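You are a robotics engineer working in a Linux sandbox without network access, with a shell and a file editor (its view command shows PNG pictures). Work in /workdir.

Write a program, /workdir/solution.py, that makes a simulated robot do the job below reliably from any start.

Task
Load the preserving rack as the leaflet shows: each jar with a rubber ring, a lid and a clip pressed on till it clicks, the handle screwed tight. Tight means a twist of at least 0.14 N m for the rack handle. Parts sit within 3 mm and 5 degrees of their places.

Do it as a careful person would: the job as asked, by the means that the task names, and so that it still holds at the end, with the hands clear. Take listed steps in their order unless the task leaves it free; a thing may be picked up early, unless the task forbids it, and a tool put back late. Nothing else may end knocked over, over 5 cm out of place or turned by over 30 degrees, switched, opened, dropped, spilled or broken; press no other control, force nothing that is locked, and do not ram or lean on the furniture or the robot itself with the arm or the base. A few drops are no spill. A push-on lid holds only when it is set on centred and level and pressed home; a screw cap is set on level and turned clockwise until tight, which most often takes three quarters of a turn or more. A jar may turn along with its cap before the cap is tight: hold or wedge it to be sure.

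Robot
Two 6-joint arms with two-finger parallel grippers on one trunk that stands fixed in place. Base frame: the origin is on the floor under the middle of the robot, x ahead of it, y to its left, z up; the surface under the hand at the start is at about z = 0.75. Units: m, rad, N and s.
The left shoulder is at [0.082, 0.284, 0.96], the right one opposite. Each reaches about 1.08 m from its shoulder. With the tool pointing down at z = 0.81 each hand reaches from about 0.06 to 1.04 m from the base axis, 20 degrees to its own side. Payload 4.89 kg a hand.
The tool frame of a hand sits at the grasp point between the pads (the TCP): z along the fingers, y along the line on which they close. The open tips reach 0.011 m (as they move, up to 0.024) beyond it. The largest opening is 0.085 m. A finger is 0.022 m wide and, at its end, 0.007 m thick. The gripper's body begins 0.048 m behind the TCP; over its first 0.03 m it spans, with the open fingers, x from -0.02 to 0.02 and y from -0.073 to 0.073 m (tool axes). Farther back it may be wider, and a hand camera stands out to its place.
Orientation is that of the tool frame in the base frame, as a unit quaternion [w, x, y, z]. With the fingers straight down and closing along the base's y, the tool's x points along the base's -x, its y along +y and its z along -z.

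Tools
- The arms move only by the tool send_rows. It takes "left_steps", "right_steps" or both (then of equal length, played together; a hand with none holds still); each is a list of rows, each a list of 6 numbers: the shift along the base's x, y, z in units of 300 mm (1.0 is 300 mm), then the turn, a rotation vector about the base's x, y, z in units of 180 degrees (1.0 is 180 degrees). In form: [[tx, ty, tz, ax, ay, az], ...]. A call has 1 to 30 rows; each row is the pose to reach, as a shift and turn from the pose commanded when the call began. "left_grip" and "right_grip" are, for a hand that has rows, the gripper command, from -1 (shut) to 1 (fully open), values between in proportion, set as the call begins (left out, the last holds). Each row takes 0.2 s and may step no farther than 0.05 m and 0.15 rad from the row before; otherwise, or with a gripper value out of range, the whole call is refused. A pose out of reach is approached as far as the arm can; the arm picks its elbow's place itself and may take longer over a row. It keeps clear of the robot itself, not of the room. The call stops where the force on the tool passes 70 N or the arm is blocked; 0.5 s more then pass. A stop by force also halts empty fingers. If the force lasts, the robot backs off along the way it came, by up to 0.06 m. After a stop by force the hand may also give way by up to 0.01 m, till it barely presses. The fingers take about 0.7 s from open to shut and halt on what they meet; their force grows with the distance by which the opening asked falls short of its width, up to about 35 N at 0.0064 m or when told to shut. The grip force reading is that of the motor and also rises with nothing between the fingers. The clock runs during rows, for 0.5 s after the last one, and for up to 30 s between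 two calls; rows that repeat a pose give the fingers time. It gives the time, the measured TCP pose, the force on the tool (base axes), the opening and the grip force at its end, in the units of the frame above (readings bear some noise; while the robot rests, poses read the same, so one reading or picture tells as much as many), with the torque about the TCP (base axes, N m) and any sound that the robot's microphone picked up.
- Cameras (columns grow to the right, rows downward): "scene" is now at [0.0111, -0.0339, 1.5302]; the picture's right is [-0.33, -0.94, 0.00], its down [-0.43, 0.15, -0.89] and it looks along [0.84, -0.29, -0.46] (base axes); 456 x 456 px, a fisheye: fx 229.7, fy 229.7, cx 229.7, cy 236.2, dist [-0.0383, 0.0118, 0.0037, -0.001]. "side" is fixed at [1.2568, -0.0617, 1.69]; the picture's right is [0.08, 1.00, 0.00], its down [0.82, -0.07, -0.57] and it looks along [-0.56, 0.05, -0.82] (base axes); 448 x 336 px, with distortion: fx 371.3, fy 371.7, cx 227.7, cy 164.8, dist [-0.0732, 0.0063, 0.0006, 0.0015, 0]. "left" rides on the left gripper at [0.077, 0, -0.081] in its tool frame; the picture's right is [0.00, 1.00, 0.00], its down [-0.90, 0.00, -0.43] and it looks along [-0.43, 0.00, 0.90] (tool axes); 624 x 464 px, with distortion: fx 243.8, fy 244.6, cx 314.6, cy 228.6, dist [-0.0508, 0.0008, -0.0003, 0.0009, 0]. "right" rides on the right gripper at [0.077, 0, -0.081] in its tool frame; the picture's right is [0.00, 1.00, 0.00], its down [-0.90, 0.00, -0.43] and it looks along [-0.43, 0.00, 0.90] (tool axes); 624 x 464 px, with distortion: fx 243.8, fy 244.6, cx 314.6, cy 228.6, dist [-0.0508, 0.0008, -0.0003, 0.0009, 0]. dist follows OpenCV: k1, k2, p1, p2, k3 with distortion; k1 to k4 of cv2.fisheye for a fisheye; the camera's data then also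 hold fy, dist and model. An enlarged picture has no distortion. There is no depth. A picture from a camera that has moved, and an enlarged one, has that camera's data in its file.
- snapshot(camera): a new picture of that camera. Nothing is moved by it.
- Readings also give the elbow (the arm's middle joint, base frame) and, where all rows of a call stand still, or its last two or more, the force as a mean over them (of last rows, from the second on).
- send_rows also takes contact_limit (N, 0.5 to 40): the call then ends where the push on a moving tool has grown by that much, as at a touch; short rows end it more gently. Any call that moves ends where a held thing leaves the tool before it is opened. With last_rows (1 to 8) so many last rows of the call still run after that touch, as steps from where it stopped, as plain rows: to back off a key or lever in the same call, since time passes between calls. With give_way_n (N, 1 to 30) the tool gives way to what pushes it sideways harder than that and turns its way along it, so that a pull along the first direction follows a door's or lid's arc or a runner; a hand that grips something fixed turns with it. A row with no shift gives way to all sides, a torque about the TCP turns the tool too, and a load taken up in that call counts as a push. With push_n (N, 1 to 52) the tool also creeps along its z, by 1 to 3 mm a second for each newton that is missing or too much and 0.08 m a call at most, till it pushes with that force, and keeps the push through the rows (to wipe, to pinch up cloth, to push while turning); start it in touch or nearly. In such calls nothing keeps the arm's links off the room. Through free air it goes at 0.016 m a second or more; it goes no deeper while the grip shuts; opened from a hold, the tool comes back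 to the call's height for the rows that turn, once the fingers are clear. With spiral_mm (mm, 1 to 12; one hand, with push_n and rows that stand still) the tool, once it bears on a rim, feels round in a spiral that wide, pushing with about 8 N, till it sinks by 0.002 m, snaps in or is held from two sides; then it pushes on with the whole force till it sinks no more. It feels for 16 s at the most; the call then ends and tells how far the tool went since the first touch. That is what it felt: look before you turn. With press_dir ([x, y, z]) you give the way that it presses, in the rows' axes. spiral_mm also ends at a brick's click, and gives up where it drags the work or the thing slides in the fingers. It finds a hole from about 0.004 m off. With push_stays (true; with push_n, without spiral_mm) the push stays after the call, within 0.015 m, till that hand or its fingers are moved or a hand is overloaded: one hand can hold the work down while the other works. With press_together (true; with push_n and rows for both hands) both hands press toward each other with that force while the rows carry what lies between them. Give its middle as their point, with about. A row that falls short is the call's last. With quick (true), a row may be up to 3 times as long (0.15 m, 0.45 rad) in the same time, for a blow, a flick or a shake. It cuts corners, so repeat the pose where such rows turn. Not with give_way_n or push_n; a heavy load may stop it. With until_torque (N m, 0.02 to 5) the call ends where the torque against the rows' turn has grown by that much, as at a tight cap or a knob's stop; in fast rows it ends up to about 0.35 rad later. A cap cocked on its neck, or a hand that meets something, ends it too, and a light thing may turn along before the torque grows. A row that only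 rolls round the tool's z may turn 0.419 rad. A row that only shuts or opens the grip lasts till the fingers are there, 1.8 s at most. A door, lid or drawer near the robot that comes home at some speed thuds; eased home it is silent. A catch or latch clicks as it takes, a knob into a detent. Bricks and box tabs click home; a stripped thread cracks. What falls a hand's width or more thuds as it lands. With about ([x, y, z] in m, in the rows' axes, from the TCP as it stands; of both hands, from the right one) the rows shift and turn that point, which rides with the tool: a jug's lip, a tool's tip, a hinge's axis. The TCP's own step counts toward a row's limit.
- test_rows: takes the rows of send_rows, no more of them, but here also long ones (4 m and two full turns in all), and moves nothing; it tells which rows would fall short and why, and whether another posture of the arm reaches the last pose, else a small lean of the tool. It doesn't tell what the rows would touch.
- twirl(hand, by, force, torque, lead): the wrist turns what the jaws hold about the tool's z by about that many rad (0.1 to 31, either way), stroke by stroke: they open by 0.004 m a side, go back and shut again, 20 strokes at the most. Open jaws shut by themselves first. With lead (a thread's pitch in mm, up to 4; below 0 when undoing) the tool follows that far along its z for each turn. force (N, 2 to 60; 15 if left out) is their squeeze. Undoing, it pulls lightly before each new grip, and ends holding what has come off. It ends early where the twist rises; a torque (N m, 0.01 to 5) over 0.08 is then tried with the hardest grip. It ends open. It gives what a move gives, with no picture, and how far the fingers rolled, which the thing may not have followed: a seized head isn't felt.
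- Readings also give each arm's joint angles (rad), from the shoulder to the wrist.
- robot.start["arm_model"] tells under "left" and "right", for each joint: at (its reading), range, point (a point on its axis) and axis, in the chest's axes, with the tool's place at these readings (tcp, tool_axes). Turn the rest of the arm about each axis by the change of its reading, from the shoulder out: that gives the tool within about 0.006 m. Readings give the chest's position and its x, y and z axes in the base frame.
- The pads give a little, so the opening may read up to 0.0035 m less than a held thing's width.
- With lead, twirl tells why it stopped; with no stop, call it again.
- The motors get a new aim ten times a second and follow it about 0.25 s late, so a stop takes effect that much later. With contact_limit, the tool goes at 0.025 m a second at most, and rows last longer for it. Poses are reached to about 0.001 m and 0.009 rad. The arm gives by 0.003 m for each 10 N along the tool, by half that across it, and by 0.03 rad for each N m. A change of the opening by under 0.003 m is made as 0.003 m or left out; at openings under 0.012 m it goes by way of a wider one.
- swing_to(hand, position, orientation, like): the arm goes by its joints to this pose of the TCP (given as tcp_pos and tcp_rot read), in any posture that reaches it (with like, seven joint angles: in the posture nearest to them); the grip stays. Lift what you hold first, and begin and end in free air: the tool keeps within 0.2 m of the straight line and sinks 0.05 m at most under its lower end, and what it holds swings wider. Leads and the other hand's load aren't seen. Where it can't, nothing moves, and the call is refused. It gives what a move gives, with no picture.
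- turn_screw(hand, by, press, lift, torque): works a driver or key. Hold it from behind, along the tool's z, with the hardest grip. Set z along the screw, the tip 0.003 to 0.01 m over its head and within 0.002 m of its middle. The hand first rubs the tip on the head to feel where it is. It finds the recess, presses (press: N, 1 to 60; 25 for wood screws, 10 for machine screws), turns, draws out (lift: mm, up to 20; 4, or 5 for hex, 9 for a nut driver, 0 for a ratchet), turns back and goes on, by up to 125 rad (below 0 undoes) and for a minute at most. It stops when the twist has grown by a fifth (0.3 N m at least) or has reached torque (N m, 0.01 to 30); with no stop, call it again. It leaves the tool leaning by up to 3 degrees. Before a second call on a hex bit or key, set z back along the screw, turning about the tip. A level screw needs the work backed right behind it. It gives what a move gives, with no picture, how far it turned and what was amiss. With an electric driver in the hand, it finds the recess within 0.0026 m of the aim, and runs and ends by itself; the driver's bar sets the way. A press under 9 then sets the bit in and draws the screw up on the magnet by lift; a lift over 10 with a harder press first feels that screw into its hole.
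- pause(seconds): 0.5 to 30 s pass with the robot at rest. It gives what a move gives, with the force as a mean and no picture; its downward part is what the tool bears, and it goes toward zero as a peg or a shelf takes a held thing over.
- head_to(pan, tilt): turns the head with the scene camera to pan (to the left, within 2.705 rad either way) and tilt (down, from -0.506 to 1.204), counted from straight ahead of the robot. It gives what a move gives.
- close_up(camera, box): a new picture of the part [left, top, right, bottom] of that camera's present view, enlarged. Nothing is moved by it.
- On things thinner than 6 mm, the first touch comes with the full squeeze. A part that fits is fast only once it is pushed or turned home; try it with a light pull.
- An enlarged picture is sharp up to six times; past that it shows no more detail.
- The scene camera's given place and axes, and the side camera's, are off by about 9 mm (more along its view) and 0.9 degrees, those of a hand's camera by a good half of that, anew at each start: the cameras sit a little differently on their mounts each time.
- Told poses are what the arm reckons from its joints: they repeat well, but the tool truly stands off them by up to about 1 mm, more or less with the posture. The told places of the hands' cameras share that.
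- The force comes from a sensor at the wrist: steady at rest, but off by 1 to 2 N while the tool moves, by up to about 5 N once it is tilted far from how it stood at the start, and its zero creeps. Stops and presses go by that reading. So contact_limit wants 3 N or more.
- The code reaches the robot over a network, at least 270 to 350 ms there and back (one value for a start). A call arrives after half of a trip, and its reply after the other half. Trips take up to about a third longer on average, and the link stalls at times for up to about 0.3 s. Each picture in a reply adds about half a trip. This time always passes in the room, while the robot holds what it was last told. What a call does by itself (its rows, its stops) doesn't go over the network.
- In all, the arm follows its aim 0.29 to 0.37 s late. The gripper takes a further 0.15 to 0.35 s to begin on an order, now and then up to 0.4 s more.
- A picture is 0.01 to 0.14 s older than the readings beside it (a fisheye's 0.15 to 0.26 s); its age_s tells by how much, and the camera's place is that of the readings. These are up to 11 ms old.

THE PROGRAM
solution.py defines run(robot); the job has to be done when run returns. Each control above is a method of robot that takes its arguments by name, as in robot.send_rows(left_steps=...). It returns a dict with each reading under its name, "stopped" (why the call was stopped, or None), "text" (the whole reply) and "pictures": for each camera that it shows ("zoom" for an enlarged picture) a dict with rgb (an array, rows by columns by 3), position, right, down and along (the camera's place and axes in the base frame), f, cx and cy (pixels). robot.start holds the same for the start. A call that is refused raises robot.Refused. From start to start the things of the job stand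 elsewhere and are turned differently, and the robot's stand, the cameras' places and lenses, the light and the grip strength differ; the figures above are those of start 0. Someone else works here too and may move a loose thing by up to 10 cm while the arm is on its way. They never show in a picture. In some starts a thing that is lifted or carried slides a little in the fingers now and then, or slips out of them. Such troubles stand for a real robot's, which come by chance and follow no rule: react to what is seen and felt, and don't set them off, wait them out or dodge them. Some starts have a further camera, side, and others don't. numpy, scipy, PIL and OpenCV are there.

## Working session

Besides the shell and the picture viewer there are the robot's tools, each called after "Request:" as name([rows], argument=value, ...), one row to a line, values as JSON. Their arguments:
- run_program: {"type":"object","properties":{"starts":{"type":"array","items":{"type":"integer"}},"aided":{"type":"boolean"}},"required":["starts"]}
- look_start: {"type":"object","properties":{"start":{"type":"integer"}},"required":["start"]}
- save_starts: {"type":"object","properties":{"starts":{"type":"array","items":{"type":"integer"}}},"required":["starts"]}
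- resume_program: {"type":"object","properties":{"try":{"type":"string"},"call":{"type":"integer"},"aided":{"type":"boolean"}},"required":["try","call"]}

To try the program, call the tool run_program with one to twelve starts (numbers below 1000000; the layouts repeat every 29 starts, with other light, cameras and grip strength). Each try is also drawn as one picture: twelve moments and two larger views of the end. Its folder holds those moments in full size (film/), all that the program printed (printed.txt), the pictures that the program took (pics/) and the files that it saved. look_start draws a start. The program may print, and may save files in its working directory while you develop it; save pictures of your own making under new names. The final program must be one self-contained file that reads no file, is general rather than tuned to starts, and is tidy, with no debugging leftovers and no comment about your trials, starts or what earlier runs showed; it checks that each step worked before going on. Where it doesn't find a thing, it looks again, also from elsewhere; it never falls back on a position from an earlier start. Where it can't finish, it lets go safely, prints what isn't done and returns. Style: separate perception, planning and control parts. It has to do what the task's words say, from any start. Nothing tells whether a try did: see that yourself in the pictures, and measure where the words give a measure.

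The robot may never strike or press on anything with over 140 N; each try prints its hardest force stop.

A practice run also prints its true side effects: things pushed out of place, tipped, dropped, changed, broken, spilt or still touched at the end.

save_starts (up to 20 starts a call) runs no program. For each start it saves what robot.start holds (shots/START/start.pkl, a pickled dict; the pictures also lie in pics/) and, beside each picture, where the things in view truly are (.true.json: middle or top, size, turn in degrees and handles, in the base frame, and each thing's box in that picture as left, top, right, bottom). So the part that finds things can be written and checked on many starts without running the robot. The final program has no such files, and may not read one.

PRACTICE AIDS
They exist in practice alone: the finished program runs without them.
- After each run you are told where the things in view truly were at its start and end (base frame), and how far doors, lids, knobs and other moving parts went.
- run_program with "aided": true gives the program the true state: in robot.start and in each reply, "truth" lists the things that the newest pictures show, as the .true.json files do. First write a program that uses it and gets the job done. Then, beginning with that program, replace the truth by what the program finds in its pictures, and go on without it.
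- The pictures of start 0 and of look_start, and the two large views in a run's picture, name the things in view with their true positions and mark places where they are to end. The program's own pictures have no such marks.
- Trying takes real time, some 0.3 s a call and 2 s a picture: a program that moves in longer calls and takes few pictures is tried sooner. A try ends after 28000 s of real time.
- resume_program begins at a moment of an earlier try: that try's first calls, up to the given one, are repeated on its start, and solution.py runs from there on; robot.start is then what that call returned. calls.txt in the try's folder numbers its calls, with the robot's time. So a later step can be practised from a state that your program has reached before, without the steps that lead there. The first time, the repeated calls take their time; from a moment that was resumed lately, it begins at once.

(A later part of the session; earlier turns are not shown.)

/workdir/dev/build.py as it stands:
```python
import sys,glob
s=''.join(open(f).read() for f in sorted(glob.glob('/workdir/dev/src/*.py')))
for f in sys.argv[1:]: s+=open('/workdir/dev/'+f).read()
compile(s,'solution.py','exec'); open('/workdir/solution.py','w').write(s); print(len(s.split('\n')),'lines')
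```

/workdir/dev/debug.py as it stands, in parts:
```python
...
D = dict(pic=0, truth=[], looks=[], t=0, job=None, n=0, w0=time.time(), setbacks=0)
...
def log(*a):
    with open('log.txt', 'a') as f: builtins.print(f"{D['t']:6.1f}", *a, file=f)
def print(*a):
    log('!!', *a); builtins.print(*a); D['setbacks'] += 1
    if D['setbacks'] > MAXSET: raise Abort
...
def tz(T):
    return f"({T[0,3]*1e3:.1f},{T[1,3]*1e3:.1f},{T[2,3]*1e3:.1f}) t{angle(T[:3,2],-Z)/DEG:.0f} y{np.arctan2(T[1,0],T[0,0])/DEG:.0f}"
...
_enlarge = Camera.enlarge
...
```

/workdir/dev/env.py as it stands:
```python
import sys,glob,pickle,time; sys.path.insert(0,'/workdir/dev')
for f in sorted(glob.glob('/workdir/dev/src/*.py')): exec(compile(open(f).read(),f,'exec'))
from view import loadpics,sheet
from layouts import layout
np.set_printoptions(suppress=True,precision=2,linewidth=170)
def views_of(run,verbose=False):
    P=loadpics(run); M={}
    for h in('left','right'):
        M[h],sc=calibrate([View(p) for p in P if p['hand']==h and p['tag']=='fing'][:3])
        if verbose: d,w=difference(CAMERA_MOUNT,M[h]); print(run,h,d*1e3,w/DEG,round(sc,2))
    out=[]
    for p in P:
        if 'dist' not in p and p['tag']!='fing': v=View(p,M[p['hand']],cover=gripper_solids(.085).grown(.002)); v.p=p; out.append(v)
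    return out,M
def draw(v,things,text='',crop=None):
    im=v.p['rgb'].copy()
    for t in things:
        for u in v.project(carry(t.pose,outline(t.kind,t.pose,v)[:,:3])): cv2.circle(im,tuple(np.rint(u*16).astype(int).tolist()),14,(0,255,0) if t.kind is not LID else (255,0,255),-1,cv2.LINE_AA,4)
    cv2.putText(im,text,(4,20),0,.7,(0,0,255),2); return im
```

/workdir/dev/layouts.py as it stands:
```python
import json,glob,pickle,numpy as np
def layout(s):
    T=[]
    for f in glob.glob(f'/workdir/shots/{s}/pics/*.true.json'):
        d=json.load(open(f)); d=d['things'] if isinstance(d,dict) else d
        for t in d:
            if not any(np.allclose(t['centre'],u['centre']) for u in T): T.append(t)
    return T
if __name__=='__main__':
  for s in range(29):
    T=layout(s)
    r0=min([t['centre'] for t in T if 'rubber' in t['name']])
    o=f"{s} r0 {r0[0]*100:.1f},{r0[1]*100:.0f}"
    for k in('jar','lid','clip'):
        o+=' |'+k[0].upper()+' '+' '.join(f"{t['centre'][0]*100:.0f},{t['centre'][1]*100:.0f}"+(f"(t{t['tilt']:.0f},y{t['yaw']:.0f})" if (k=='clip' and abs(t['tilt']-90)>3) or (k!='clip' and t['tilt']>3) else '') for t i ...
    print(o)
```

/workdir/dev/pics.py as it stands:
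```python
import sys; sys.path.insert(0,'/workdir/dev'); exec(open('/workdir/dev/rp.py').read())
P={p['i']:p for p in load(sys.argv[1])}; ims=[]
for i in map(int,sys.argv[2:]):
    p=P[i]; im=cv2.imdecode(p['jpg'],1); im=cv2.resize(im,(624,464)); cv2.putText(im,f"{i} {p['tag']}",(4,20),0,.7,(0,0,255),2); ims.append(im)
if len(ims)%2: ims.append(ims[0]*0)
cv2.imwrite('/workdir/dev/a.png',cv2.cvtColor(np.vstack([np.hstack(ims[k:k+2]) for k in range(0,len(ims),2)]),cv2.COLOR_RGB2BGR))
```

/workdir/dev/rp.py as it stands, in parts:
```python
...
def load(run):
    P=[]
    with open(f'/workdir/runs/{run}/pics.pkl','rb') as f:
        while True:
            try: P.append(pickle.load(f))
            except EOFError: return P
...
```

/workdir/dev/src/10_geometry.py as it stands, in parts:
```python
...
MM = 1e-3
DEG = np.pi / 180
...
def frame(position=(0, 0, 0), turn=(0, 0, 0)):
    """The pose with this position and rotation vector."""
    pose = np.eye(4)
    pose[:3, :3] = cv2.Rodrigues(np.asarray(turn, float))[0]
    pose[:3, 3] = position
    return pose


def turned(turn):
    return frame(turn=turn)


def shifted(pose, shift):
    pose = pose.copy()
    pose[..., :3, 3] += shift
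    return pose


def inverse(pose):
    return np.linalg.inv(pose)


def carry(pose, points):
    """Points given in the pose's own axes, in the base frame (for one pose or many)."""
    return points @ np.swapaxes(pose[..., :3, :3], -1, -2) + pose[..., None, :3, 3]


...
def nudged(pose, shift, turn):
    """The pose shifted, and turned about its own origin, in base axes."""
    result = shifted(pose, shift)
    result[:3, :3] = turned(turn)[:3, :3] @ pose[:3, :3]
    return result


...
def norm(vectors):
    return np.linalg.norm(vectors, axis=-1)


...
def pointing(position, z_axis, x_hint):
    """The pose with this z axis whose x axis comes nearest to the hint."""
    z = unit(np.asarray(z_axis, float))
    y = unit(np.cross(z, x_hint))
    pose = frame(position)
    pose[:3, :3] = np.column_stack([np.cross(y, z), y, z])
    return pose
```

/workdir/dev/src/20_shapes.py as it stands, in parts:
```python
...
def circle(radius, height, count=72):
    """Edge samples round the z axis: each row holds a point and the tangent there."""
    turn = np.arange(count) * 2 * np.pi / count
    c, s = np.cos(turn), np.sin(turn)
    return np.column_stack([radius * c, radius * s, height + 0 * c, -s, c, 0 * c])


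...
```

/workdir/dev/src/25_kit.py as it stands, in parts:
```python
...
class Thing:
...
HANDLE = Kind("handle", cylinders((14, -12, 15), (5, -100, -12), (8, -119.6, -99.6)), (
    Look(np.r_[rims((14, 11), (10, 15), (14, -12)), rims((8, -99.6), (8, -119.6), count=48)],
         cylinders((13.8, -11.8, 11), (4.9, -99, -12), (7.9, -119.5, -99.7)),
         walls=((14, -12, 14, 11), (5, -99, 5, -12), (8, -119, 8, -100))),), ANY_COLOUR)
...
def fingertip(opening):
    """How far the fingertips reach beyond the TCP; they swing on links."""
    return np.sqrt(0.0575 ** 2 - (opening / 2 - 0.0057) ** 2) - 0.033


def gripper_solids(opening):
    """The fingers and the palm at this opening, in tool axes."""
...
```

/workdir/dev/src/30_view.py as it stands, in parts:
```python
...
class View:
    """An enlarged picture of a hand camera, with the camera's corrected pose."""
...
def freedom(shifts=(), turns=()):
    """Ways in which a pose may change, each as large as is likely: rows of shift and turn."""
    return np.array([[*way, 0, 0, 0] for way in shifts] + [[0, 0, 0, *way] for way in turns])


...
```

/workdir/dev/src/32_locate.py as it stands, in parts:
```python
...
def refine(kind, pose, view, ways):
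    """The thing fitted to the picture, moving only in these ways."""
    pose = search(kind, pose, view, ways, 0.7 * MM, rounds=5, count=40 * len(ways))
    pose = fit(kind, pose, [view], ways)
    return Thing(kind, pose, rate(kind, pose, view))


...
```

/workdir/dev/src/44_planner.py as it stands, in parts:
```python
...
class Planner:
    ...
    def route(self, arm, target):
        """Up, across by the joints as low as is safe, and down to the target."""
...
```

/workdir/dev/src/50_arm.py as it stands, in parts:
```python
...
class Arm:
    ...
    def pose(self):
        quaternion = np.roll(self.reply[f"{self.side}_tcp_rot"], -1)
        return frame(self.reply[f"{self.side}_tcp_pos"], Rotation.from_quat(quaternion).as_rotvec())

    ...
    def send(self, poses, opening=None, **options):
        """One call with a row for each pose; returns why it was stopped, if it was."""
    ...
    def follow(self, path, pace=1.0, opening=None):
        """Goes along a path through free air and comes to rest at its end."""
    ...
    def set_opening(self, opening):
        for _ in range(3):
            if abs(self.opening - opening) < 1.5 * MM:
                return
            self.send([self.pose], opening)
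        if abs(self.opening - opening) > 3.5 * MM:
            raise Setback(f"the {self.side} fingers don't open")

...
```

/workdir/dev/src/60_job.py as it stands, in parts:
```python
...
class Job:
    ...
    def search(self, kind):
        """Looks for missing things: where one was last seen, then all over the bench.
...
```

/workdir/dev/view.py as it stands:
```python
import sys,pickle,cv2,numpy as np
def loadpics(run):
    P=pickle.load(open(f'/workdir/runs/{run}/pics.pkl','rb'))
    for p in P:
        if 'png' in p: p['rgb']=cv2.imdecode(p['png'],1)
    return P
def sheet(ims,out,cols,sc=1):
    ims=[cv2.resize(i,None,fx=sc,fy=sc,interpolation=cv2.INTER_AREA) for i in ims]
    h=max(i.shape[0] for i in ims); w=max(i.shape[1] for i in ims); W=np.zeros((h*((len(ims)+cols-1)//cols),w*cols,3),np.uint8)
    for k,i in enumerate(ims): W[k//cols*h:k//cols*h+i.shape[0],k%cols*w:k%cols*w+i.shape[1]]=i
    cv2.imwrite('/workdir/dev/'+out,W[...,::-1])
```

View /workdir/dev/b.png

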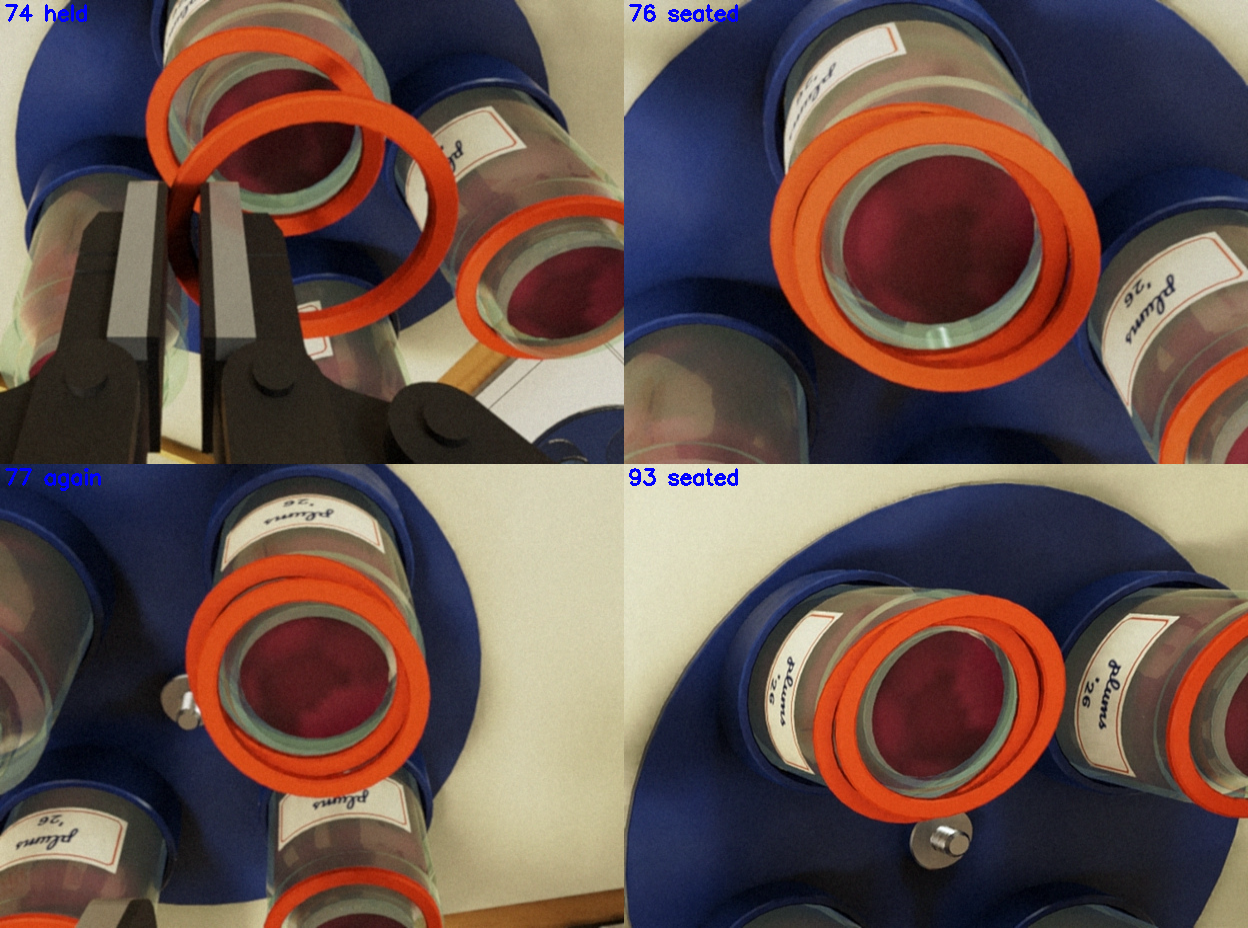

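```bash
cd /workdir/runs; for s in 37 38; do echo "=== $s"; sed -n '/MOVE handle/,$p' 016_start$s/log.txt | grep -v "force on the tool changed" | sed -E 's/send_rows//; s/ +/ /g' | cut -c1-190 | head -48; done
```

```text
=== 37
1102.4 MOVE handle #468 wall1667 right grip 1 (674.9,-129.8,895.5) t0 y-180 to place c-0.5
1111.3 feel (674.9,-129.8,895.5) t0 y-180 short 0.0 0.6N off [0.1 0.1]
1114.5 hold True 28.1
1119.6 held p133 True s0.61 d[ 1.1 0.7 -0.8] r0.9 
1119.6 mark p134 True d[-0.4 -0.1 0. ] r0.5 
1124.4 feel (829.0,-130.4,913.8) t1 y180 short 5.7 1.0N off [0.8 0.2]
1261.1 stud top 5.7 -> 5.3 #538 off [ 1.6 -1.2]
1264.1 held p135 True s0.61 d[-0.2 -0. 0.7] r1.2 
1264.1 mark p136 True d[0.1 0. 0. ] r0.0 
1268.8 feel (829.0,-130.5,913.1) t0 y180 short 5.9 1.5N off [0. 0.1]
1410.6 stud top 5.9 -> 5.3 #607 off [ 0.7 -1. ]
1413.6 held p137 True s0.61 d[ 0.5 -0.2 0.9] r1.3 
1413.6 mark p138 True d[0.1 0.1 0. ] r0.0 
1418.5 feel (828.3,-130.2,912.1) t1 y180 short 6.2 1.4N off [ 0.5 -0. ]
1556.6 stud top 6.2 -> 5.6 #673 off [3.2 2.6]
1558.2 !! handle: the handle does not go down
1562.9 held p139 True s0.61 d[0.4 0.2 0.1] r1.6 
1567.7 feel (537.5,-0.5,882.5) t3 y180 short -0.9 0.9N off [-0. -0.3]
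1573.8 again p140 True handle (536.3,-0.4,869.6) t0 s0.54 d[-3.7 -0.1 1. ] r0.1 
1573.8 MOVE handle #682 wall2672 right grip 1 (536.3,-0.4,883.5) t0 y-180 to place c-0.4
1582.1 feel (536.3,-0.4,883.5) t0 y-180 short -0.8 0.4N off [0.3 0.6]
1585.9 hold True 27.6
1592.5 held p141 True s0.54 d[ 0.8 1.5 -0.1] r1.3 
1592.5 mark p142 True d[-0.2 0.2 0. ] r0.0 
1597.2 feel (829.5,-130.7,912.3) t1 y180 short 6.5 1.3N off [0.2 0.1]
1624.6 stud top 6.5 -> -0.7 #704 off [1.5 0.9]
1681.6 # 705 twirl [ 830.6 -130. 910.4] F [-0.7, -1.2, -0.6] w 0.0411 fingers rolled: 13.998 fingers rolled: 13.998
1745.3 # 706 twirl [ 829.9 -129.8 909.3] F [-1.1, -1.1, -0.7] w 0.0403 fingers rolled: 10.838 stopped: the twist at the wrist rose to the torque asked for fingers rolled: 10.838 stopped: the
1753.2 seated p143 s0.61 d[0.9 0.1 0. ] t0.0 
1758.9 !! The rack is loaded.
=== 38
 974.2 MOVE handle #425 wall1423 right grip 1 (674.4,-180.6,895.5) t0 y180 to place c-0.5
 983.5 feel (674.4,-180.6,895.5) t0 y180 short 0.1 1.0N off [1. 0.2]
 986.5 hold True 28.1
 991.7 held p121 True s0.63 d[ 0.7 -0.5 0.3] r1.5 
 991.7 mark p122 True d[-0.6 -0.2 0. ] r0.3 
 996.6 feel (829.4,-180.0,912.8) t2 y180 short 6.7 1.4N off [-0.2 -0.4]
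1142.9 stud top 6.7 -> 6.1 #499 off [ 1.2 -2.1]
1146.0 held p123 True s0.63 d[0.3 0.4 0.8] r1.4 
1146.0 mark p124 True d[0.3 0. 0. ] r0.1 
1150.9 feel (829.0,-180.5,912.0) t0 y180 short 6.8 2.0N off [-0.2 0.4]
1291.8 stud top 6.8 -> -3.5 #567 off [-3. -2.5]
1315.8 # 568 twirl [ 827.3 -179.1 904.8] F [-1.2, -0.4, -0.1] w 0.0 fingers rolled: 2.443 stopped: the grip shut on nothing fingers rolled: 2.443
1318.3 # 569 twirl [ 827.3 -179.1 904.8] F [-1.3, -0.1, -0.1] w 0.0 fingers rolled: 0.0 stopped: the jaws are shut, and hold nothing fingers rolled: 0.0
1320.9 # 570 twirl [ 827.3 -179.1 904.8] F [-1.2, 0.0, 0.0] w 0.0 fingers rolled: 0.0 stopped: the jaws are shut, and hold nothing fingers rolled: 0.0
1323.5 # 571 twirl [ 827.3 -179.1 904.8] F [-1.2, -0.7, 0.1] w 0.0 fingers rolled: 0.0 stopped: the jaws are shut, and hold nothing fingers rolled: 0.0
1326.0 # 572 twirl [ 827.3 -179.1 904.8] F [-1.1, -0.2, -0.1] w 0.0 fingers rolled: 0.0 stopped: the jaws are shut, and hold nothing fingers rolled: 0.0
1330.4 !! handle: it did not get tight
1332.1 again p125 False handle (825.9,-183.3,895.5) t0 s0.63 d[0. 0. 0.] r0.0 
1332.1 !! handle: the handle is no longer where it was
1339.6 survey p127 cpu7 ((-1, 1), True) 
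 handle (822.3,-266.6,781.8) t95 s0.41
1353.1 again p128 True handle (824.5,-266.7,779.2) t89 s0.50 d[ 2.3 -0. -2.6] r6.3 
1358.9 again p129 True handle (824.4,-267.3,779.5) t89 s0.47 d[-0.1 -0.6 0.3] r0.4 
1358.9 MOVE handle #583 wall2186 right grip 6 (830.2,-274.7,799.6) t32 y-96 to aside(540.0,-20.0,869.6) t0 c-33.9
1369.7 feel (830.2,-274.7,799.6) t32 y-96 short 0.2 0.6N off [-0.1 -0.3]
1372.9 hold True 27.6
1381.6 held p130 True s0.47 d[-1.4 -0.2 -1.5] r0.5 
1386.4 feel (528.9,-3.0,879.4) t60 y-55 short -0.1 1.6N off [-0. 0.8]
1394.1 again p131 True handle (539.0,-18.3,869.6) t0 s0.63 d[-0.9 1. -0. ] r44.7 
1394.1 MOVE handle #596 wall2229 right grip 0 (539.0,-18.3,883.5) t0 y-90 to place c-0.2
1402.4 feel (539.0,-18.3,883.5) t0 y-90 short 0.1 0.7N off [-0.4 0. ]
1406.5 hold True 28.1
1413.1 held p132 True s0.63 d[-0.6 1. -0.2] r1.0 
1413.1 mark p133 True d[ 1.3 -0.3 0. ] r0.1 
1416.4 held p134 True s0.63 d[-0.1 -0.1 -0.2] r0.1 
1416.4 mark p135 True d[ 0. -0.2 0. ] r0.1 
1421.2 feel (830.7,-181.9,913.7) t1 y-104 short 6.0 1.9N off [-0.5 0.2]
1475.7 stud top 6.0 -> -1.3 #632 off [0.3 2.3]
1534.0 # 633 twirl [ 830.4 -179.4 909.5] F [-1.2, -0.2, 0.0] w 0.0416 fingers rolled: 13.998 fingers rolled: 13.998
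1589.1 # 634 twirl [ 831.1 -179.9 907.5] F [-1.3, -0.1, -0.3] w 0.0416 fingers rolled: 10.838 stopped: the twist at the wrist rose to the torque asked for fingers rolled: 10.838 stopped: the
1593.4 seated p136 s0.65 d[-0.4 0.6 0. ] t0.0 
1598.8 !! The rack is loaded.
```

```bash
cd /workdir/dev; export OMP_NUM_THREADS=1; python3 pics.py 016_start43 78 79 ; cp a.png b.png; python3 - <<'E'
exec(open('/workdir/dev/rp.py').read())
import cv2
ims=[]
for run,i in (('016_start43',78),('016_start35',57),('016_start31',48),('016_start31',59)):
    p={p['i']:p for p in load(run)}[i]; ims.append(cv2.resize(cv2.imdecode(p['jpg'],1),(468,348)))
cv2.imwrite('/workdir/dev/a.png',np.vstack([np.hstack(ims[:2]),np.hstack(ims[2:])])[...,::-1])
E
```

```text
(no output)
```

View /workdir/dev/a.png

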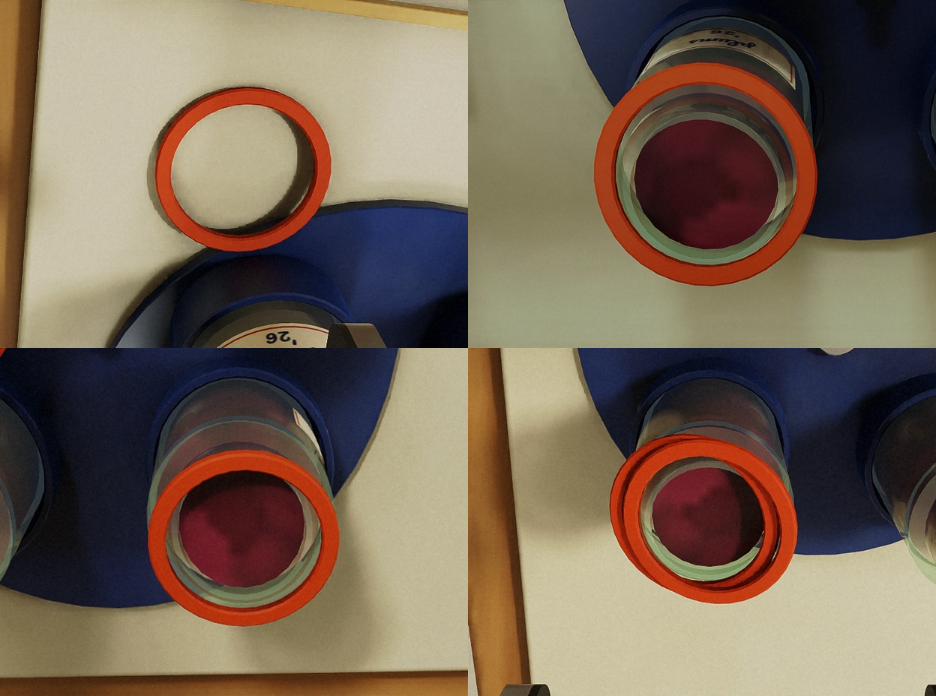

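```bash
cd /workdir/runs; python3 - <<'E'
import re,numpy as np,cv2,glob
ims=[]
for run in ('016_start37','016_start38','015_start4','016_start29','016_start36','016_start41'):
    L=open(run+'/log.txt').read().split('\n'); i=[k for k,l in enumerate(L) if 'MOVE handle' in l][0]
    P=[];fin=None;series=0
    for l in L[i:]:
        m=re.search(r'# \d+ (send_rows|twirl)\s+\[\s*([-\d.]+)\s+([-\d.]+)\s+([-\d.]+)\]',l)
        if 'stud top' in l: series+=1
        if m:
            p=[float(x) for x in m.groups()[1:]]
            if m.group(1)=='twirl': fin=p
            elif p[2]>900: P.append(p+[series])
    P=np.array(P); im=np.full((400,400,3),255,np.uint8); c=np.array(fin[:2])
    for r in (1,2,3,4): cv2.circle(im,(200,200),r*40,(200,200,200),1)
    for p in P:
        if np.linalg.norm(p[:2]-c)>8: continue
        q=(200+(p[:2]-c)*40).astype(int); col=[(0,0,255),(0,160,0),(255,0,0),(0,0,0)][int(p[3])%4]
        cv2.circle(im,tuple(int(x) for x in q),3 if p[2]>fin[2]+7.5 else 8,col,-1)
    cv2.putText(im,run+f' n{len(P)}',(4,16),0,.5,(0,0,0)); ims.append(im)
    print(run,fin,np.round(np.percentile(P[:,2],[0,10,50,90,100]),1))
cv2.imwrite('/workdir/dev/a.png',np.vstack([np.hstack(ims[:3]),np.hstack(ims[3:])]))
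E
sed -n '/MOVE handle/,$p' 016_start37/log.txt | sed -n 8,22p | sed -E 's/stopped in row ([0-9]+) \((left|right) hand\): the force on the tool changed by as much as was asked.*/TOUCH\1/; s/send_rows//; s/ +/ /g'
```

```text
016_start37 [829.9, -129.8, 909.3] [911.6 917.8 918.7 919.5 919.8]
016_start38 [831.1, -179.9, 907.5] [912.4 918.5 919.1 919.6 919.9]
015_start4 [880.7, -80.3, 907.9] [912.5 919.5 919.6 919.8 919.9]
016_start29 [830.3, -30.2, 909.2] [915.2 922.1 922.3 922.3 922.4]
016_start36 [830.2, -179.9, 908.7] [911.9 918.9 919.5 919.8 920.2]
016_start41 [831.0, -79.7, 909.4] [912.2 919.4 919.8 920.  920.3]
1126.7 # 479 [ 828.7 -130.2 919.5] F [-0.4, 0.0, 0.6] w 0.0281 TOUCH7
1128.9 # 480 [ 828.3 -131.3 919.6] F [0.0, -0.2, -0.1] w 0.0281 TOUCH7
1131.2 # 481 [ 829.5 -131.2 919.7] F [-0.5, -0.2, 0.5] w 0.0281 TOUCH7
1133.4 # 482 [ 829.4 -129.3 919.6] F [-0.6, -0.8, 0.3] w 0.0281 TOUCH7
1135.6 # 483 [ 827.5 -130.2 919.8] F [-0.4, -0.2, 0.2] w 0.0281 TOUCH7
1137.8 # 484 [ 828.5 -129.1 919.6] F [-0.6, -0.9, 0.1] w 0.0281 TOUCH7
1140.0 # 485 [ 829.6 -130.3 919.6] F [-0.2, -0.4, -0.2] w 0.0281 TOUCH7
1142.2 # 486 [ 828.4 -132. 919.8] F [-0.5, 0.0, -0.1] w 0.0281 TOUCH7
1144.5 # 487 [ 830.3 -131.1 919.4] F [0.0, -0.3, -0.1] w 0.0281 TOUCH7
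1146.7 # 488 [ 828.9 -130.8 919.6] F [-0.2, -0.1, 0.1] w 0.0281 TOUCH7
1148.9 # 489 [ 830.5 -129.4 919.5] F [0.5, -0.2, 0.4] w 0.0281 TOUCH7
1151.2 # 490 [ 829.8 -132.4 919.6] F [-0.1, -0.1, 0.1] w 0.0281 TOUCH7
1153.4 # 491 [ 827.5 -129.6 919.5] F [0.1, -0.1, 0.5] w 0.0281 TOUCH7
1155.7 # 492 [ 827.9 -131.3 919.4] F [-0.7, -0.1, 0.0] w 0.0281 TOUCH7
1158.0 # 493 [ 830.7 -130.1 919.5] F [-0.2, -0.1, 0.3] w 0.0281 TOUCH7
```

View /workdir/dev/a.png

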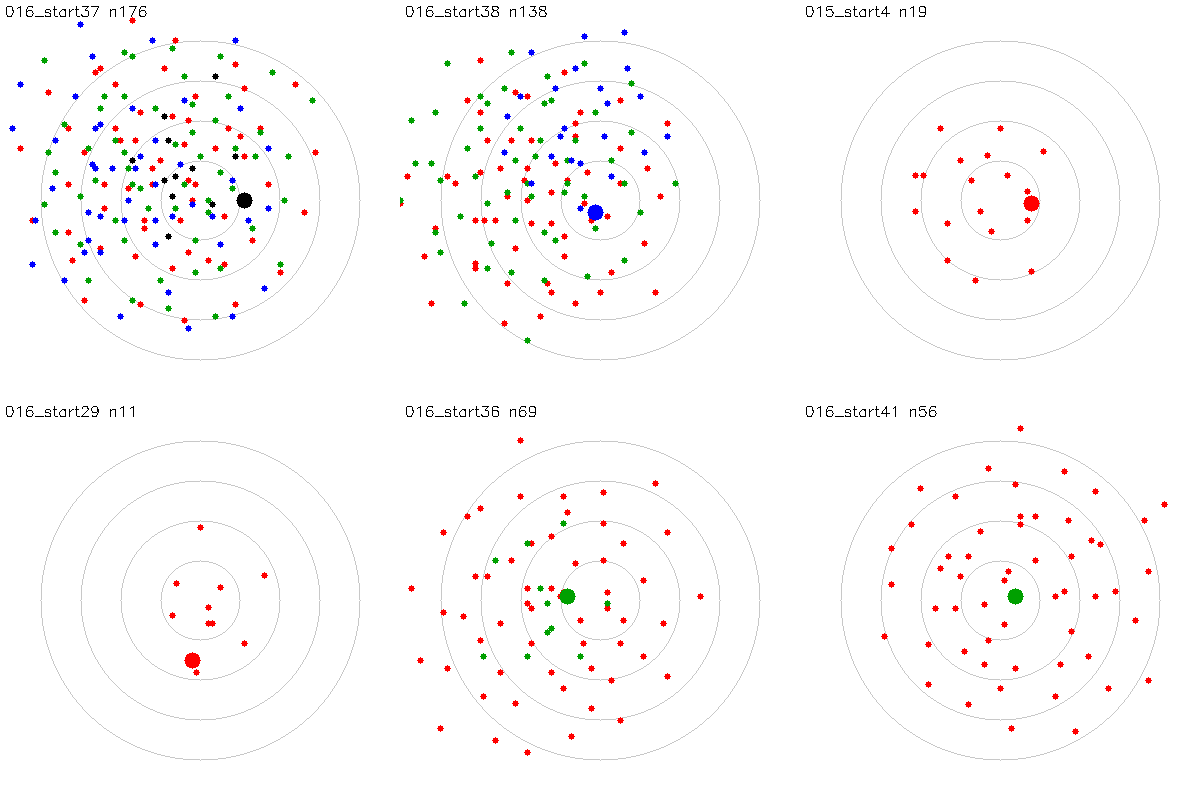

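```bash
cd /workdir/dev; cat x_handle.py; sed -E 's/stopped in row ([0-9]+) \((left|right) hand\): the force on the tool changed by as much as was asked.*/TOUCH\1/; s/send_rows//; s/ +/ /g' ../runs/014_start3/log.txt | cut -c1-260 | head -60; echo; sed -n '/MOVE handle/,$p' ../runs/013_start3/log.txt | sed -E 's/ +/ /g' | cut -c1-330 | head -30; grep -il spiral ../runs/*/log.txt ../runs/*/printed.txt ../runs/*/calls.txt
```

```text
def DEV(job):
    arm=job.arms['right']; left=job.arms['left']
    left.follow(job.planner.route(left,PARKING['left']))
    def e(T,lever=0.133):
        d,w=difference(T,arm.pose); return f"{d*1e3} r{w*1e3} tip{(carry(arm.pose,lever*Z[None])[0]-carry(T,lever*Z[None])[0])*1e3}"
    T=pointing((0.675,-0.08,0.96),-Z,-X)
    arm.follow(job.planner.route(arm,T),opening=0.042); log('arrive',e(T))
    for k in range(3): arm.send([T]*2); log('fix',e(T))
    for k in range(2): arm.send([arm.pose]*2); log('stay',e(T))
    T=pointing((0.675,-0.08,0.8955),-Z,-X)
    arm.follow([T],0.3); log('down',e(T))
    for k in range(2): arm.send([T]*2); log('fix',e(T))
    arm.send([arm.pose]*5,0); arm.send([arm.pose]*2); log('held',e(T),arm.opening)
    G=arm.pose; tip=inverse(G)@frame((0.675,-0.08,0.762))
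    arm.follow([shifted(T,.04*Z)],.3); H=pointing((0.83,-0.08,0.9245),-Z,-X); arm.follow([shifted(H,.012*Z),H],.6); log('over',e(H))
    sock=lambda:((arm.pose@tip)[:3,3]-(0.83,-0.08,0.767))*1e3
    def probe(dx,dy):
        A=shifted(H,np.array([dx,dy,0])*MM)
        arm.send([A]*2); arm.send([A]*2); a=sock()
        arm.send([shifted(A,-k*MM*Z) for k in(2,4,6,8,10,12,14)],contact_limit=4); log('probe',dx,dy,'above',a,'->',sock(),arm.force)
    def up(): arm.send([shifted(arm.pose,(H[2,3]-arm.pose[2,3])*Z)]*2)
    for dx,dy in((0,0),(1,0),(-1,0),(0,1),(0,-1),(2,0),(-2,0),(0,2),(0,-2),(0,0)):
        probe(dx,dy); up()
    for dx,dy in((2.5,0),(0,-2.5),(-2,2)):
        probe(dx,dy)
        arm.send([arm.pose]*3,push_n=8,spiral_mm=4); log('spiral',sock(),arm.force,[l for l in arm.reply['text'].split('\n') if 'left' not in l[:6] and 'right' not in l[:6] and 'chest' not in l])
        arm.send([arm.pose]*2); log('stay',sock(),arm.force)
        up(); log('up',sock(),arm.force)
    job.D=arm.camera.look(np.array([.83,-.08,.8]),.06)
 5.0 arrive [ 0.2 0.4 -0.1] r[-2. -0. -0.] tip[ 0.2 0.1 -0.1]
 6.5 fix [0.2 0.2 0. ] r[ 0. -0. 0.] tip[ 0.2 0.2 -0. ]
 8.0 fix [-0.2 -0.6 0. ] r[ 0. -0. 0.] tip[-0.2 -0.6 -0. ]
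 9.4 fix [ 0.1 0.4 -0.1] r[ 0. -0. 0.] tip[ 0.1 0.4 -0.1]
 10.9 stay [ 0.1 0.4 -0.1] r[ 0. -0. 0.] tip[ 0.1 0.4 -0.1]
 12.4 stay [ 0.2 0.4 -0.1] r[ 0. -0. 0.] tip[ 0.2 0.4 -0.1]
 14.9 down [-0.1 0.1 0.3] r[ 0. -0. 0.] tip[-0.1 0.1 0.3]
 16.4 fix [0. 0.1 0.4] r[ 0. -0. 0.] tip[0. 0.1 0.4]
 18.0 fix [-0.1 0. -0.6] r[ 0. -0. 0.] tip[-0.1 0. -0.6]
 22.0 held [-0.1 0.1 -0.5] r[ 0. -0. 0.] tip[-0.1 0.1 -0.5] 0.0282
 26.8 over [0. 0.3 0. ] r[ 0. -0. 0.] tip[ 0. 0.3 -0. ]
 32.4 # 17 [829.9 -80.5 912. ] F [-0.2, 0.2, 0.2] w 0.0282 TOUCH7
 32.4 probe 0 0 above [ 0. 0.2 24.7] -> [ 0. -0.6 12. ] [-0.2 0.2 0.2]
 39.0 # 21 [830.3 -79.7 918.6] F [0.1, 0.4, 0.5] w 0.0282 TOUCH6
 39.0 probe 1 0 above [ 1.4 -0.3 24.4] -> [ 0.4 0.2 18.6] [0.1 0.4 0.5]
 45.9 # 25 [829.2 -80.9 911.9] F [-0.6, -1.4, -0.2] w 0.0282 TOUCH7
 45.9 probe -1 0 above [-0.9 -0.3 24.2] -> [-0.7 -0.7 11.9] [-0.6 -1.4 -0.2]
 52.5 # 29 [829.9 -79.1 919. ] F [-0.5, 0.3, 1.0] w 0.0282 TOUCH6
 52.5 probe 0 1 above [ 0.1 0.7 24.2] -> [ 0. 0.8 19. ] [-0.5 0.3 1. ]
 59.4 probe 0 -1 above [-0.1 -1. 23.6] -> [ 0.4 -0.9 11.8] [-0.8 0.4 2. ]
 65.8 # 37 [832. -79.6 918.7] F [-0.1, 0.6, 0.6] w 0.0282 TOUCH6
 65.8 probe 2 0 above [ 2.2 0.2 24.5] -> [ 2.1 0.3 18.7] [-0.1 0.6 0.6]
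 72.3 # 41 [827.8 -79.4 918.9] F [0.1, 0.4, 0.7] w 0.0282 TOUCH6
 72.3 probe -2 0 above [-1.7 -0.5 24.8] -> [-1.8 0.5 18.9] [0.1 0.4 0.7]
 78.7 # 45 [829.5 -77.8 918.7] F [-0.5, 0.3, 0.3] w 0.0282 TOUCH6
 78.7 probe 0 2 above [ 0.3 1.7 24.7] -> [-0.4 2.1 18.7] [-0.5 0.3 0.3]
 85.1 # 49 [830.2 -82.8 918.8] F [-0.6, -0.1, 1.0] w 0.0282 TOUCH6
 85.1 probe 0 -2 above [ 0.1 -1.6 24.3] -> [ 0.3 -2.9 18.8] [-0.6 -0.1 1. ]
 92.4 # 53 [829.7 -80.6 911.8] F [-0.9, -0.7, 0.5] w 0.0282 TOUCH7
 92.4 probe 0 0 above [-0.2 0.9 24.1] -> [ 0.1 -0.7 11.8] [-0.9 -0.7 0.5]
 99.0 # 57 [832.3 -80.4 918.7] F [-0.7, 0.2, 0.7] w 0.0282 TOUCH6
 99.0 probe 2.5 0 above [ 2.8 0.4 24.8] -> [ 2.4 -0.5 18.7] [-0.7 0.2 0.7]
 110.0 # 58 8 [827.8 -78.5 910.9] F [-0.1, 0.0, 0.7] w 0.0282 stopped in row 3 (right hand): it sank and bears again, or is held from two sides; the commanded pose is now t
 110.0 spiral [-2.1 0.9 10.9] [-0.1 0. 0.7] ['time: 110.0', 'the right tool went since the first touch: [-0.0045, 0.0017, -0.0077]', 'head pan, tilt: [-0.426, 0.986]', 'stopped in row 3 (right hand): it sank and bears again, or is held from two sides; the comm
 111.5 stay [-2.3 1. 10.9] [-1. -0.1 -0.7]
 113.0 up [-2.7 -0.3 24.5] [-0.3 0.3 -0.7]
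 118.1 # 63 [829.8 -82.9 918. ] F [-0.3, 0.7, 0.6] w 0.0282 TOUCH6
 118.1 probe 0 -2.5 above [-0.2 -3.5 24.5] -> [-0.1 -3.5 18. ] [-0.3 0.7 0.6]
 135.7 # 64 8 [829.1 -83.3 917.3] F [1.4, -0.9, 7.7] w 0.0282
 135.7 spiral [ 0.3 -3.1 17.3] [ 1.4 -0.9 7.7] ['time: 135.7', 'the right tool went since the first touch: [-0.0005, -0.0004, -0.0006]', 'head pan, tilt: [-0.426, 0.986]']
 137.2 stay [-0.1 -3. 17.3] [ 1. -1.3 7.8]
 138.7 up [-2.6 -1.7 19. ] [-0.3 0.5 -0.7]
 144.0 # 69 [827.8 -77.3 917.3] F [0.2, 0.5, 0.8] w 0.0282 TOUCH7
 144.0 probe -2 2 above [-0.9 1.9 24.5] -> [-2.6 2.1 17.3] [0.2 0.5 0.8]
 153.0 # 70 8 [829. -81.4 910. ] F [-0.4, 0.5, 2.2] w 0.0282 stopped in row 3 (right hand): it sank and bears again, or is held from two sides; the commanded pose is now t
 153.0 spiral [-1.7 -1.2 10. ] [-0.4 0.5 2.2] ['time: 153.0', 'the right tool went since the first touch: [0.0013, -0.0039, -0.0073]', 'head pan, tilt: [-0.426, 0.986]', 'stopped in row 3 (right hand): it sank and bears again, or is held from two sides; the co
 154.4 stay [-1.7 -1.2 10. ] [0. 0.2 0.9]
 155.9 up [-1. -0.6 24.8] [-0.1 0.2 -0.2]

4669.2 MOVE handle #2702 right grip 0 (674.7,-80.1,895.5) t0 y180 to place c-0.5
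4677.8 feel (674.7,-80.1,895.5) t0 y180 short -0.2 False 0.7N off [-0. -0.4]
4681.1 hold True 28.2
4686.1 held p1785 True s0.62 d[ 0.3 -0. 0.2] r1.1 
4686.1 mark p1786 True d[-1.9 -0. -0.9] r0.3 
4691.1 # 2713 send_rows [830.3 -79.9 919.3] F [-0.8, 2.4, 0.3] w 0.0282 stopped in row 6 (right hand): the force on the tool changed by as much as was asked; the commanded pose now l
4691.1 feel (829.5,-80.3,912.4) t1 y179 short 6.9 True 1.1N off [0.8 0.4]
4694.4 held p1787 True s0.63 d[ 0.3 0.4 -0.3] r0.2 
4694.4 mark p1788 True d[ 0.2 -0.1 -0.1] r0.0 
4699.4 # 2719 send_rows [828.9 -80.3 919.2] F [-0.5, 2.7, 0.6] w 0.0282 stopped in row 6 (right hand): the force on the tool changed by as much as was asked; the commanded pose now l
4699.4 feel (829.4,-80.9,912.6) t1 y179 short 6.6 True 1.7N off [-0.5 0.6]
4702.5 held p1789 True s0.62 d[-0.3 -0. 0.3] r0.1 
4702.5 mark p1790 True d[-0.2 0.3 -0. ] r0.0 
4707.5 # 2725 send_rows [829.5 -80.1 919.2] F [-1.0, 2.4, 0.1] w 0.0282 stopped in row 6 (right hand): the force on the tool changed by as much as was asked; the commanded pose now l
4707.5 feel (829.5,-80.5,912.3) t1 y179 short 6.9 True 1.1N off [0. 0.4]
4709.1 !! handle: the handle does not go down
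4713.3 held p1791 True s0.64 d[ 0.6 -0.3 -0.5] r0.3 
4718.6 # 2730 send_rows [539.6 -80.9 883.4] F [-0.5, 2.6, -0.2] w 0.0282 stopped in row 9 (right hand): the force on the tool changed by as much as was asked; the commanded pose now l
4718.6 feel (539.4,-80.5,883.7) t1 y180 short -0.3 True 0.8N off [ 0.2 -0.4]
4728.2 survey p1799 cpu7 [-199. 129. -150. 339.] 
 handle (535.4,-78.9,869.6) t0 s0.51 
 clip (557.1,60.3,757.0) t90 s0.61 
 clip (662.4,-139.0,769.0) t90 s0.74
4742.4 survey p1819 cpu15 [-198. 131. -339. 339.]
4776.7 survey p1830 cpu12 [-198. 132. -339. 338.]
4803.6 again p1831 True handle (536.2,-80.1,869.6) t0 s0.56 d[ 0.8 -1.2 0. ] r0.0 
4803.6 MOVE handle #2779 right grip 0 (536.2,-80.1,883.5) t0 y180 to place c-0.4
4812.1 feel (536.2,-80.1,883.5) t0 y180 short -0.2 False 0.9N off [-0.1 -0.4]
4815.9 hold True 28.2
4822.1 held p1832 True s0.63 d[ 0.9 -0.3 -0.1] r1.2 
../runs/014_start3/log.txt
```

```bash
cd /workdir/runs; sed -n '468,479p' 016_start37/calls.txt | cut -c1-200; cd ../dev; python3 - <<'E'
exec(open('/workdir/dev/rp.py').read())
P={p['i']:p for p in load('016_start37')}
p=P[133]; np.set_printoptions(precision=6,suppress=True); print(p['mount'].tolist()); print(p['tcp']); print(p['rack'])
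E
cat env.py; du -sh /workdir/runs; df -h /workdir | tail -1
```

```text
468 1102.7 s close_up
469 1106.2 s send_rows
470 1111.3 s send_rows
471 1113.1 s send_rows
472 1114.5 s send_rows
473 1116.3 s send_rows
474 1119.6 s send_rows
475 1119.9 s close_up
476 1120.5 s close_up
477 1122.1 s send_rows
478 1124.4 s send_rows
479 1126.7 s send_rows
[[0.00580737242151006, -0.9048593103264869, -0.42567112063074364, 0.07578023621893676], [0.9999575906702491, 0.002212087640267193, 0.008939995817796854, 0.0009441037334148028], [-0.007147816625247338, -0.4257049860898356, 0.9048337822681826, -0.077496669085243], [0.0, 0.0, 0.0, 1.0]]
[[-0.99998  -0.006002  0.001994  0.8303  ]
 [-0.005998  0.99998   0.002006 -0.1304  ]
 [-0.002006  0.001994 -0.999996  0.9355  ]
 [ 0.        0.        0.        1.      ]]
('rack', array([[ 0.999979, -0.006459,  0.      ,  0.83026 ],
       [ 0.006459,  0.999979,  0.      , -0.12986 ],
       [ 0.      ,  0.      ,  1.      ,  0.767   ],
       [ 0.      ,  0.      ,  0.      ,  1.      ]]), np.float64(0.8289937252994104))
import sys,glob,pickle,time; sys.path.insert(0,'/workdir/dev')
for f in sorted(glob.glob('/workdir/dev/src/*.py')): exec(compile(open(f).read(),f,'exec'))
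from view import loadpics,sheet
from layouts import layout
np.set_printoptions(suppress=True,precision=2,linewidth=170)
def views_of(run,verbose=False):
    P=loadpics(run); M={}
    for h in('left','right'):
        M[h],sc=calibrate([View(p) for p in P if p['hand']==h and p['tag']=='fing'][:3])
        if verbose: d,w=difference(CAMERA_MOUNT,M[h]); print(run,h,d*1e3,w/DEG,round(sc,2))
    out=[]
    for p in P:
        if 'dist' not in p and p['tag']!='fing': v=View(p,M[p['hand']],cover=gripper_solids(.085).grown(.002)); v.p=p; out.append(v)
    return out,M
def draw(v,things,text='',crop=None):
    im=v.p['rgb'].copy()
    for t in things:
        for u in v.project(carry(t.pose,outline(t.kind,t.pose,v)[:,:3])): cv2.circle(im,tuple(np.rint(u*16).astype(int).tolist()),14,(0,255,0) if t.kind is not LID else (255,0,255),-1,cv2.LINE_AA,4)
    cv2.putText(im,text,(4,20),0,.7,(0,0,255),2); return im
1.7G	/workdir/runs
/dev/vda        252G  3.2G   78G   4% /
```

```bash
cd /workdir/dev; grep -n "seated p57" -B3 ../runs/016_start35/log.txt | cut -c1-120; sed -n '156,163p' ../runs/016_start35/calls.txt; cat > x_two.py <<'E'
def DEV(job):
    arm=job.arms['right']; t=arm.reply['time']
    (x_handle if t>1000 else x_square if t>100 else x_ring)(job,arm)
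def txt(arm): return [l[:170] for l in arm.reply['text'].split('\n') if l.startswith(('stopped','the right tool','heard'))]
def snap(arm,name,point,r=.06):
    local = carry(inverse(arm.pose @ arm.camera.mount), point[None])[0]; flat = local[:2]/local[2]; c=arm.camera
    middle=c.centre+c.focal*flat; half=np.clip(c.focal*r*norm(local)/local[2]**2/c.size[1],1/12,.5)*c.size; middle=np.clip(middle,half,c.size-half)
    p=_enlarge(c,[*(middle-half),*(middle+half)]); cv2.imwrite(name+'.jpg',p['rgb'][...,::-1]); return View(p,c.mount,gripper_solids(arm.opening+MM))
def x_handle(job,arm):
    arm.camera.mount=np.array([[0.00580737242151006, -0.9048593103264869, -0.42567112063074364, 0.07578023621893676], [0.9999575906702491, 0.002212087640267193, 0.008939995817796854, 0.0009441037334148028], [-0.007147816625247338, -0.4257049860898356, 0.9048337822681826, -0.077496669085243], [0.0, 0.0, 0.0, 1.0]])
    H=pointing((0.830,-0.130,0.9245),-Z,-X); rng=np.random.default_rng(1)
    th=Thing(HANDLE,frame((0.83,-0.13,0.9245-.014))); rel=inverse(H)@th.pose
    def held():
        th.pose=arm.pose@rel; x,y,z=arm.pose[:3,:3].T; v=snap(arm,'h',th.position-.04*Z)
        f=refine(HANDLE,th.pose,v,freedom([x*1.5*MM,y*.7*MM,z*1.5*MM],[y*3*DEG,x*1.5*DEG]))
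        return 'foot',(carry(f.pose,np.array([[0,0,-.1196]]))[0]-arm.pose[:3,3])*1e3,round(f.score,2)
    for k in range(20):
        a=rng.uniform(0,6.28); r=rng.uniform(.8,2.4); A=shifted(H,r*MM*np.array([np.cos(a),np.sin(a),0]))
        arm.send([A]*3); log('--',k,'off',(A[:2,3]-H[:2,3])*1e3,*held())
        arm.send([shifted(A,-k*MM*Z) for k in(2,4,6,8,10,12,14)],contact_limit=4); top=arm.pose[2,3]; n=D['n']; t=D['t']
        if top<.916: log('direct')
        elif k%2==0:
            for i in range(2):
                arm.send([arm.pose]*3,push_n=8,spiral_mm=4); log('spiral',(arm.pose[:3,3]-H[:3,3])*1e3,arm.force,txt(arm))
                if arm.pose[2,3]<top-.004: break
        else:
            s=np.arange(1,151)*.6; ang=np.sqrt(4*np.pi*s/.6); rad=ang*.6/2/np.pi; pts=np.column_stack([rad*np.cos(ang),rad*np.sin(ang),0*s])*MM+A[:3,3]
            for i in range(5):
                rows=[shifted(arm.pose,(p-arm.pose[:3,3])*(1,1,0)) for p in pts[30*i:30*i+30]]
                arm.send(rows,push_n=3,press_dir=[0,0,-1]); log('slide',(arm.pose[:3,3]-H[:3,3])*1e3,arm.force,txt(arm))
                if arm.pose[2,3]<top-.004: break
        log('RESULT',k%2,arm.pose[2,3]<.916,D['n']-n,round(D['t']-t))
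        arm.send([shifted(arm.pose,(H[2,3]-arm.pose[2,3])*Z)]*3)
def x_square(job,arm):
    C=np.array([.7839,-.2261,.8435]); snap(arm,'s0',C)
    for yaw in(0,90):
        T=pointing(C+Z*(fingertip(.054)-.004),-Z,turned(Z*yaw*DEG)[:3,:3]@-X)
        arm.follow([shifted(arm.pose,.0*Z),shifted(T,.06*Z)],1,.068); arm.set_opening(.068)
        arm.send([shifted(T,k*MM*Z) for k in(50,40,30,20,10,5,0,0)],contact_limit=4); log('down',tz(arm.pose),arm.force,txt(arm))
        arm.send([arm.pose],.053); arm.send([arm.pose]*2); log('shut',arm.opening,arm.force); snap(arm,f'q{yaw}',C)
        arm.set_opening(.068); arm.follow([shifted(T,.06*Z)],.4); snap(arm,f's{yaw}b',C); log([ (t['centre'],t['tilt']) for t in D['truth'] if t['name']=='rubber ring'])
def x_ring(job,arm):
    T0=job.arms['right'].robot.start['truth']; T0=T0['things'] if isinstance(T0,dict) else T0
    R=sorted([np.array(t['centre']) for t in T0 if t['name']=='rubber ring'],key=lambda c:c[0]); log(R)
    tr=lambda n:[(np.array(t['centre'])*1e3,t['tilt']) for t in D['truth'] if t['name']==n and norm(np.array(t['centre'])-arm.pose[:3,3])<.2]
    for k,(C,op,pitch) in enumerate(zip(R,(.048,.040,.0,.044),(0,0,0,55))):
        T=pointing(C+Z*(fingertip(.05)-.004),-Z,-X)
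        arm.follow(job.planner.route(arm,shifted(T,.07*Z)),1,.066); arm.set_opening(.066)
        arm.follow([T],.3); arm.send([arm.pose],op); arm.send([arm.pose]*2); log('pinch',op,arm.opening,arm.reply['right_grip_force']); snap(arm,f'r{k}a',C)
        arm.send([shifted(T,z*Z) for z in(.01,.02,.03,.04,.05,.05)]); snap(arm,f'r{k}b',C+.05*Z); log('lifted',arm.opening,txt(arm),tr('rubber ring'))
        P=np.array([.5,-.3+.1*k,.75+.003+.027*np.sin(pitch*DEG)]); G=nudged(frame(P),0*Z,-Y*pitch*DEG)@shifted(T,-C)
        try:
            arm.follow(job.planner.route(arm,shifted(G,.04*Z)),.8); arm.follow([G],.3); snap(arm,f'r{k}c',P); log('there',arm.opening,tr('rubber ring'))
        except Setback as e: log(e,txt(arm))
        arm.set_opening(.066); arm.follow([shifted(arm.pose,.06*Z)],.4); snap(arm,f'r{k}d',P); log('left',tr('rubber ring'))
E
python3 build.py debug.py x_two.py
```

```text
94- 317.8   mark p56 True d[-0.4  0.   0. ] r0.0 err[-0.7  1.1  0. ] tt0
95- 323.4     # 157 send_rows  [ 807.7 -225.4  875.9] F [0.4, -0.3, 1.1] w 0.0068 stopped in row 9 (right hand): the for
96- 323.4   feel (807.1,-225.5,874.8) t1 y91 short 1.1 1.4N off [0.6 0.1]
97: 329.4   seated p57 s0.82 d[0.2 2.6 5. ] t11.0 err[-0.4  0.8  0.5] tt12
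156 320.5 s send_rows
157 323.4 s send_rows
158 325.0 s send_rows
159 327.4 s send_rows
160 329.4 s send_rows
161 329.8 s close_up
162 334.6 s send_rows
163 334.9 s close_up
1996 lines
```

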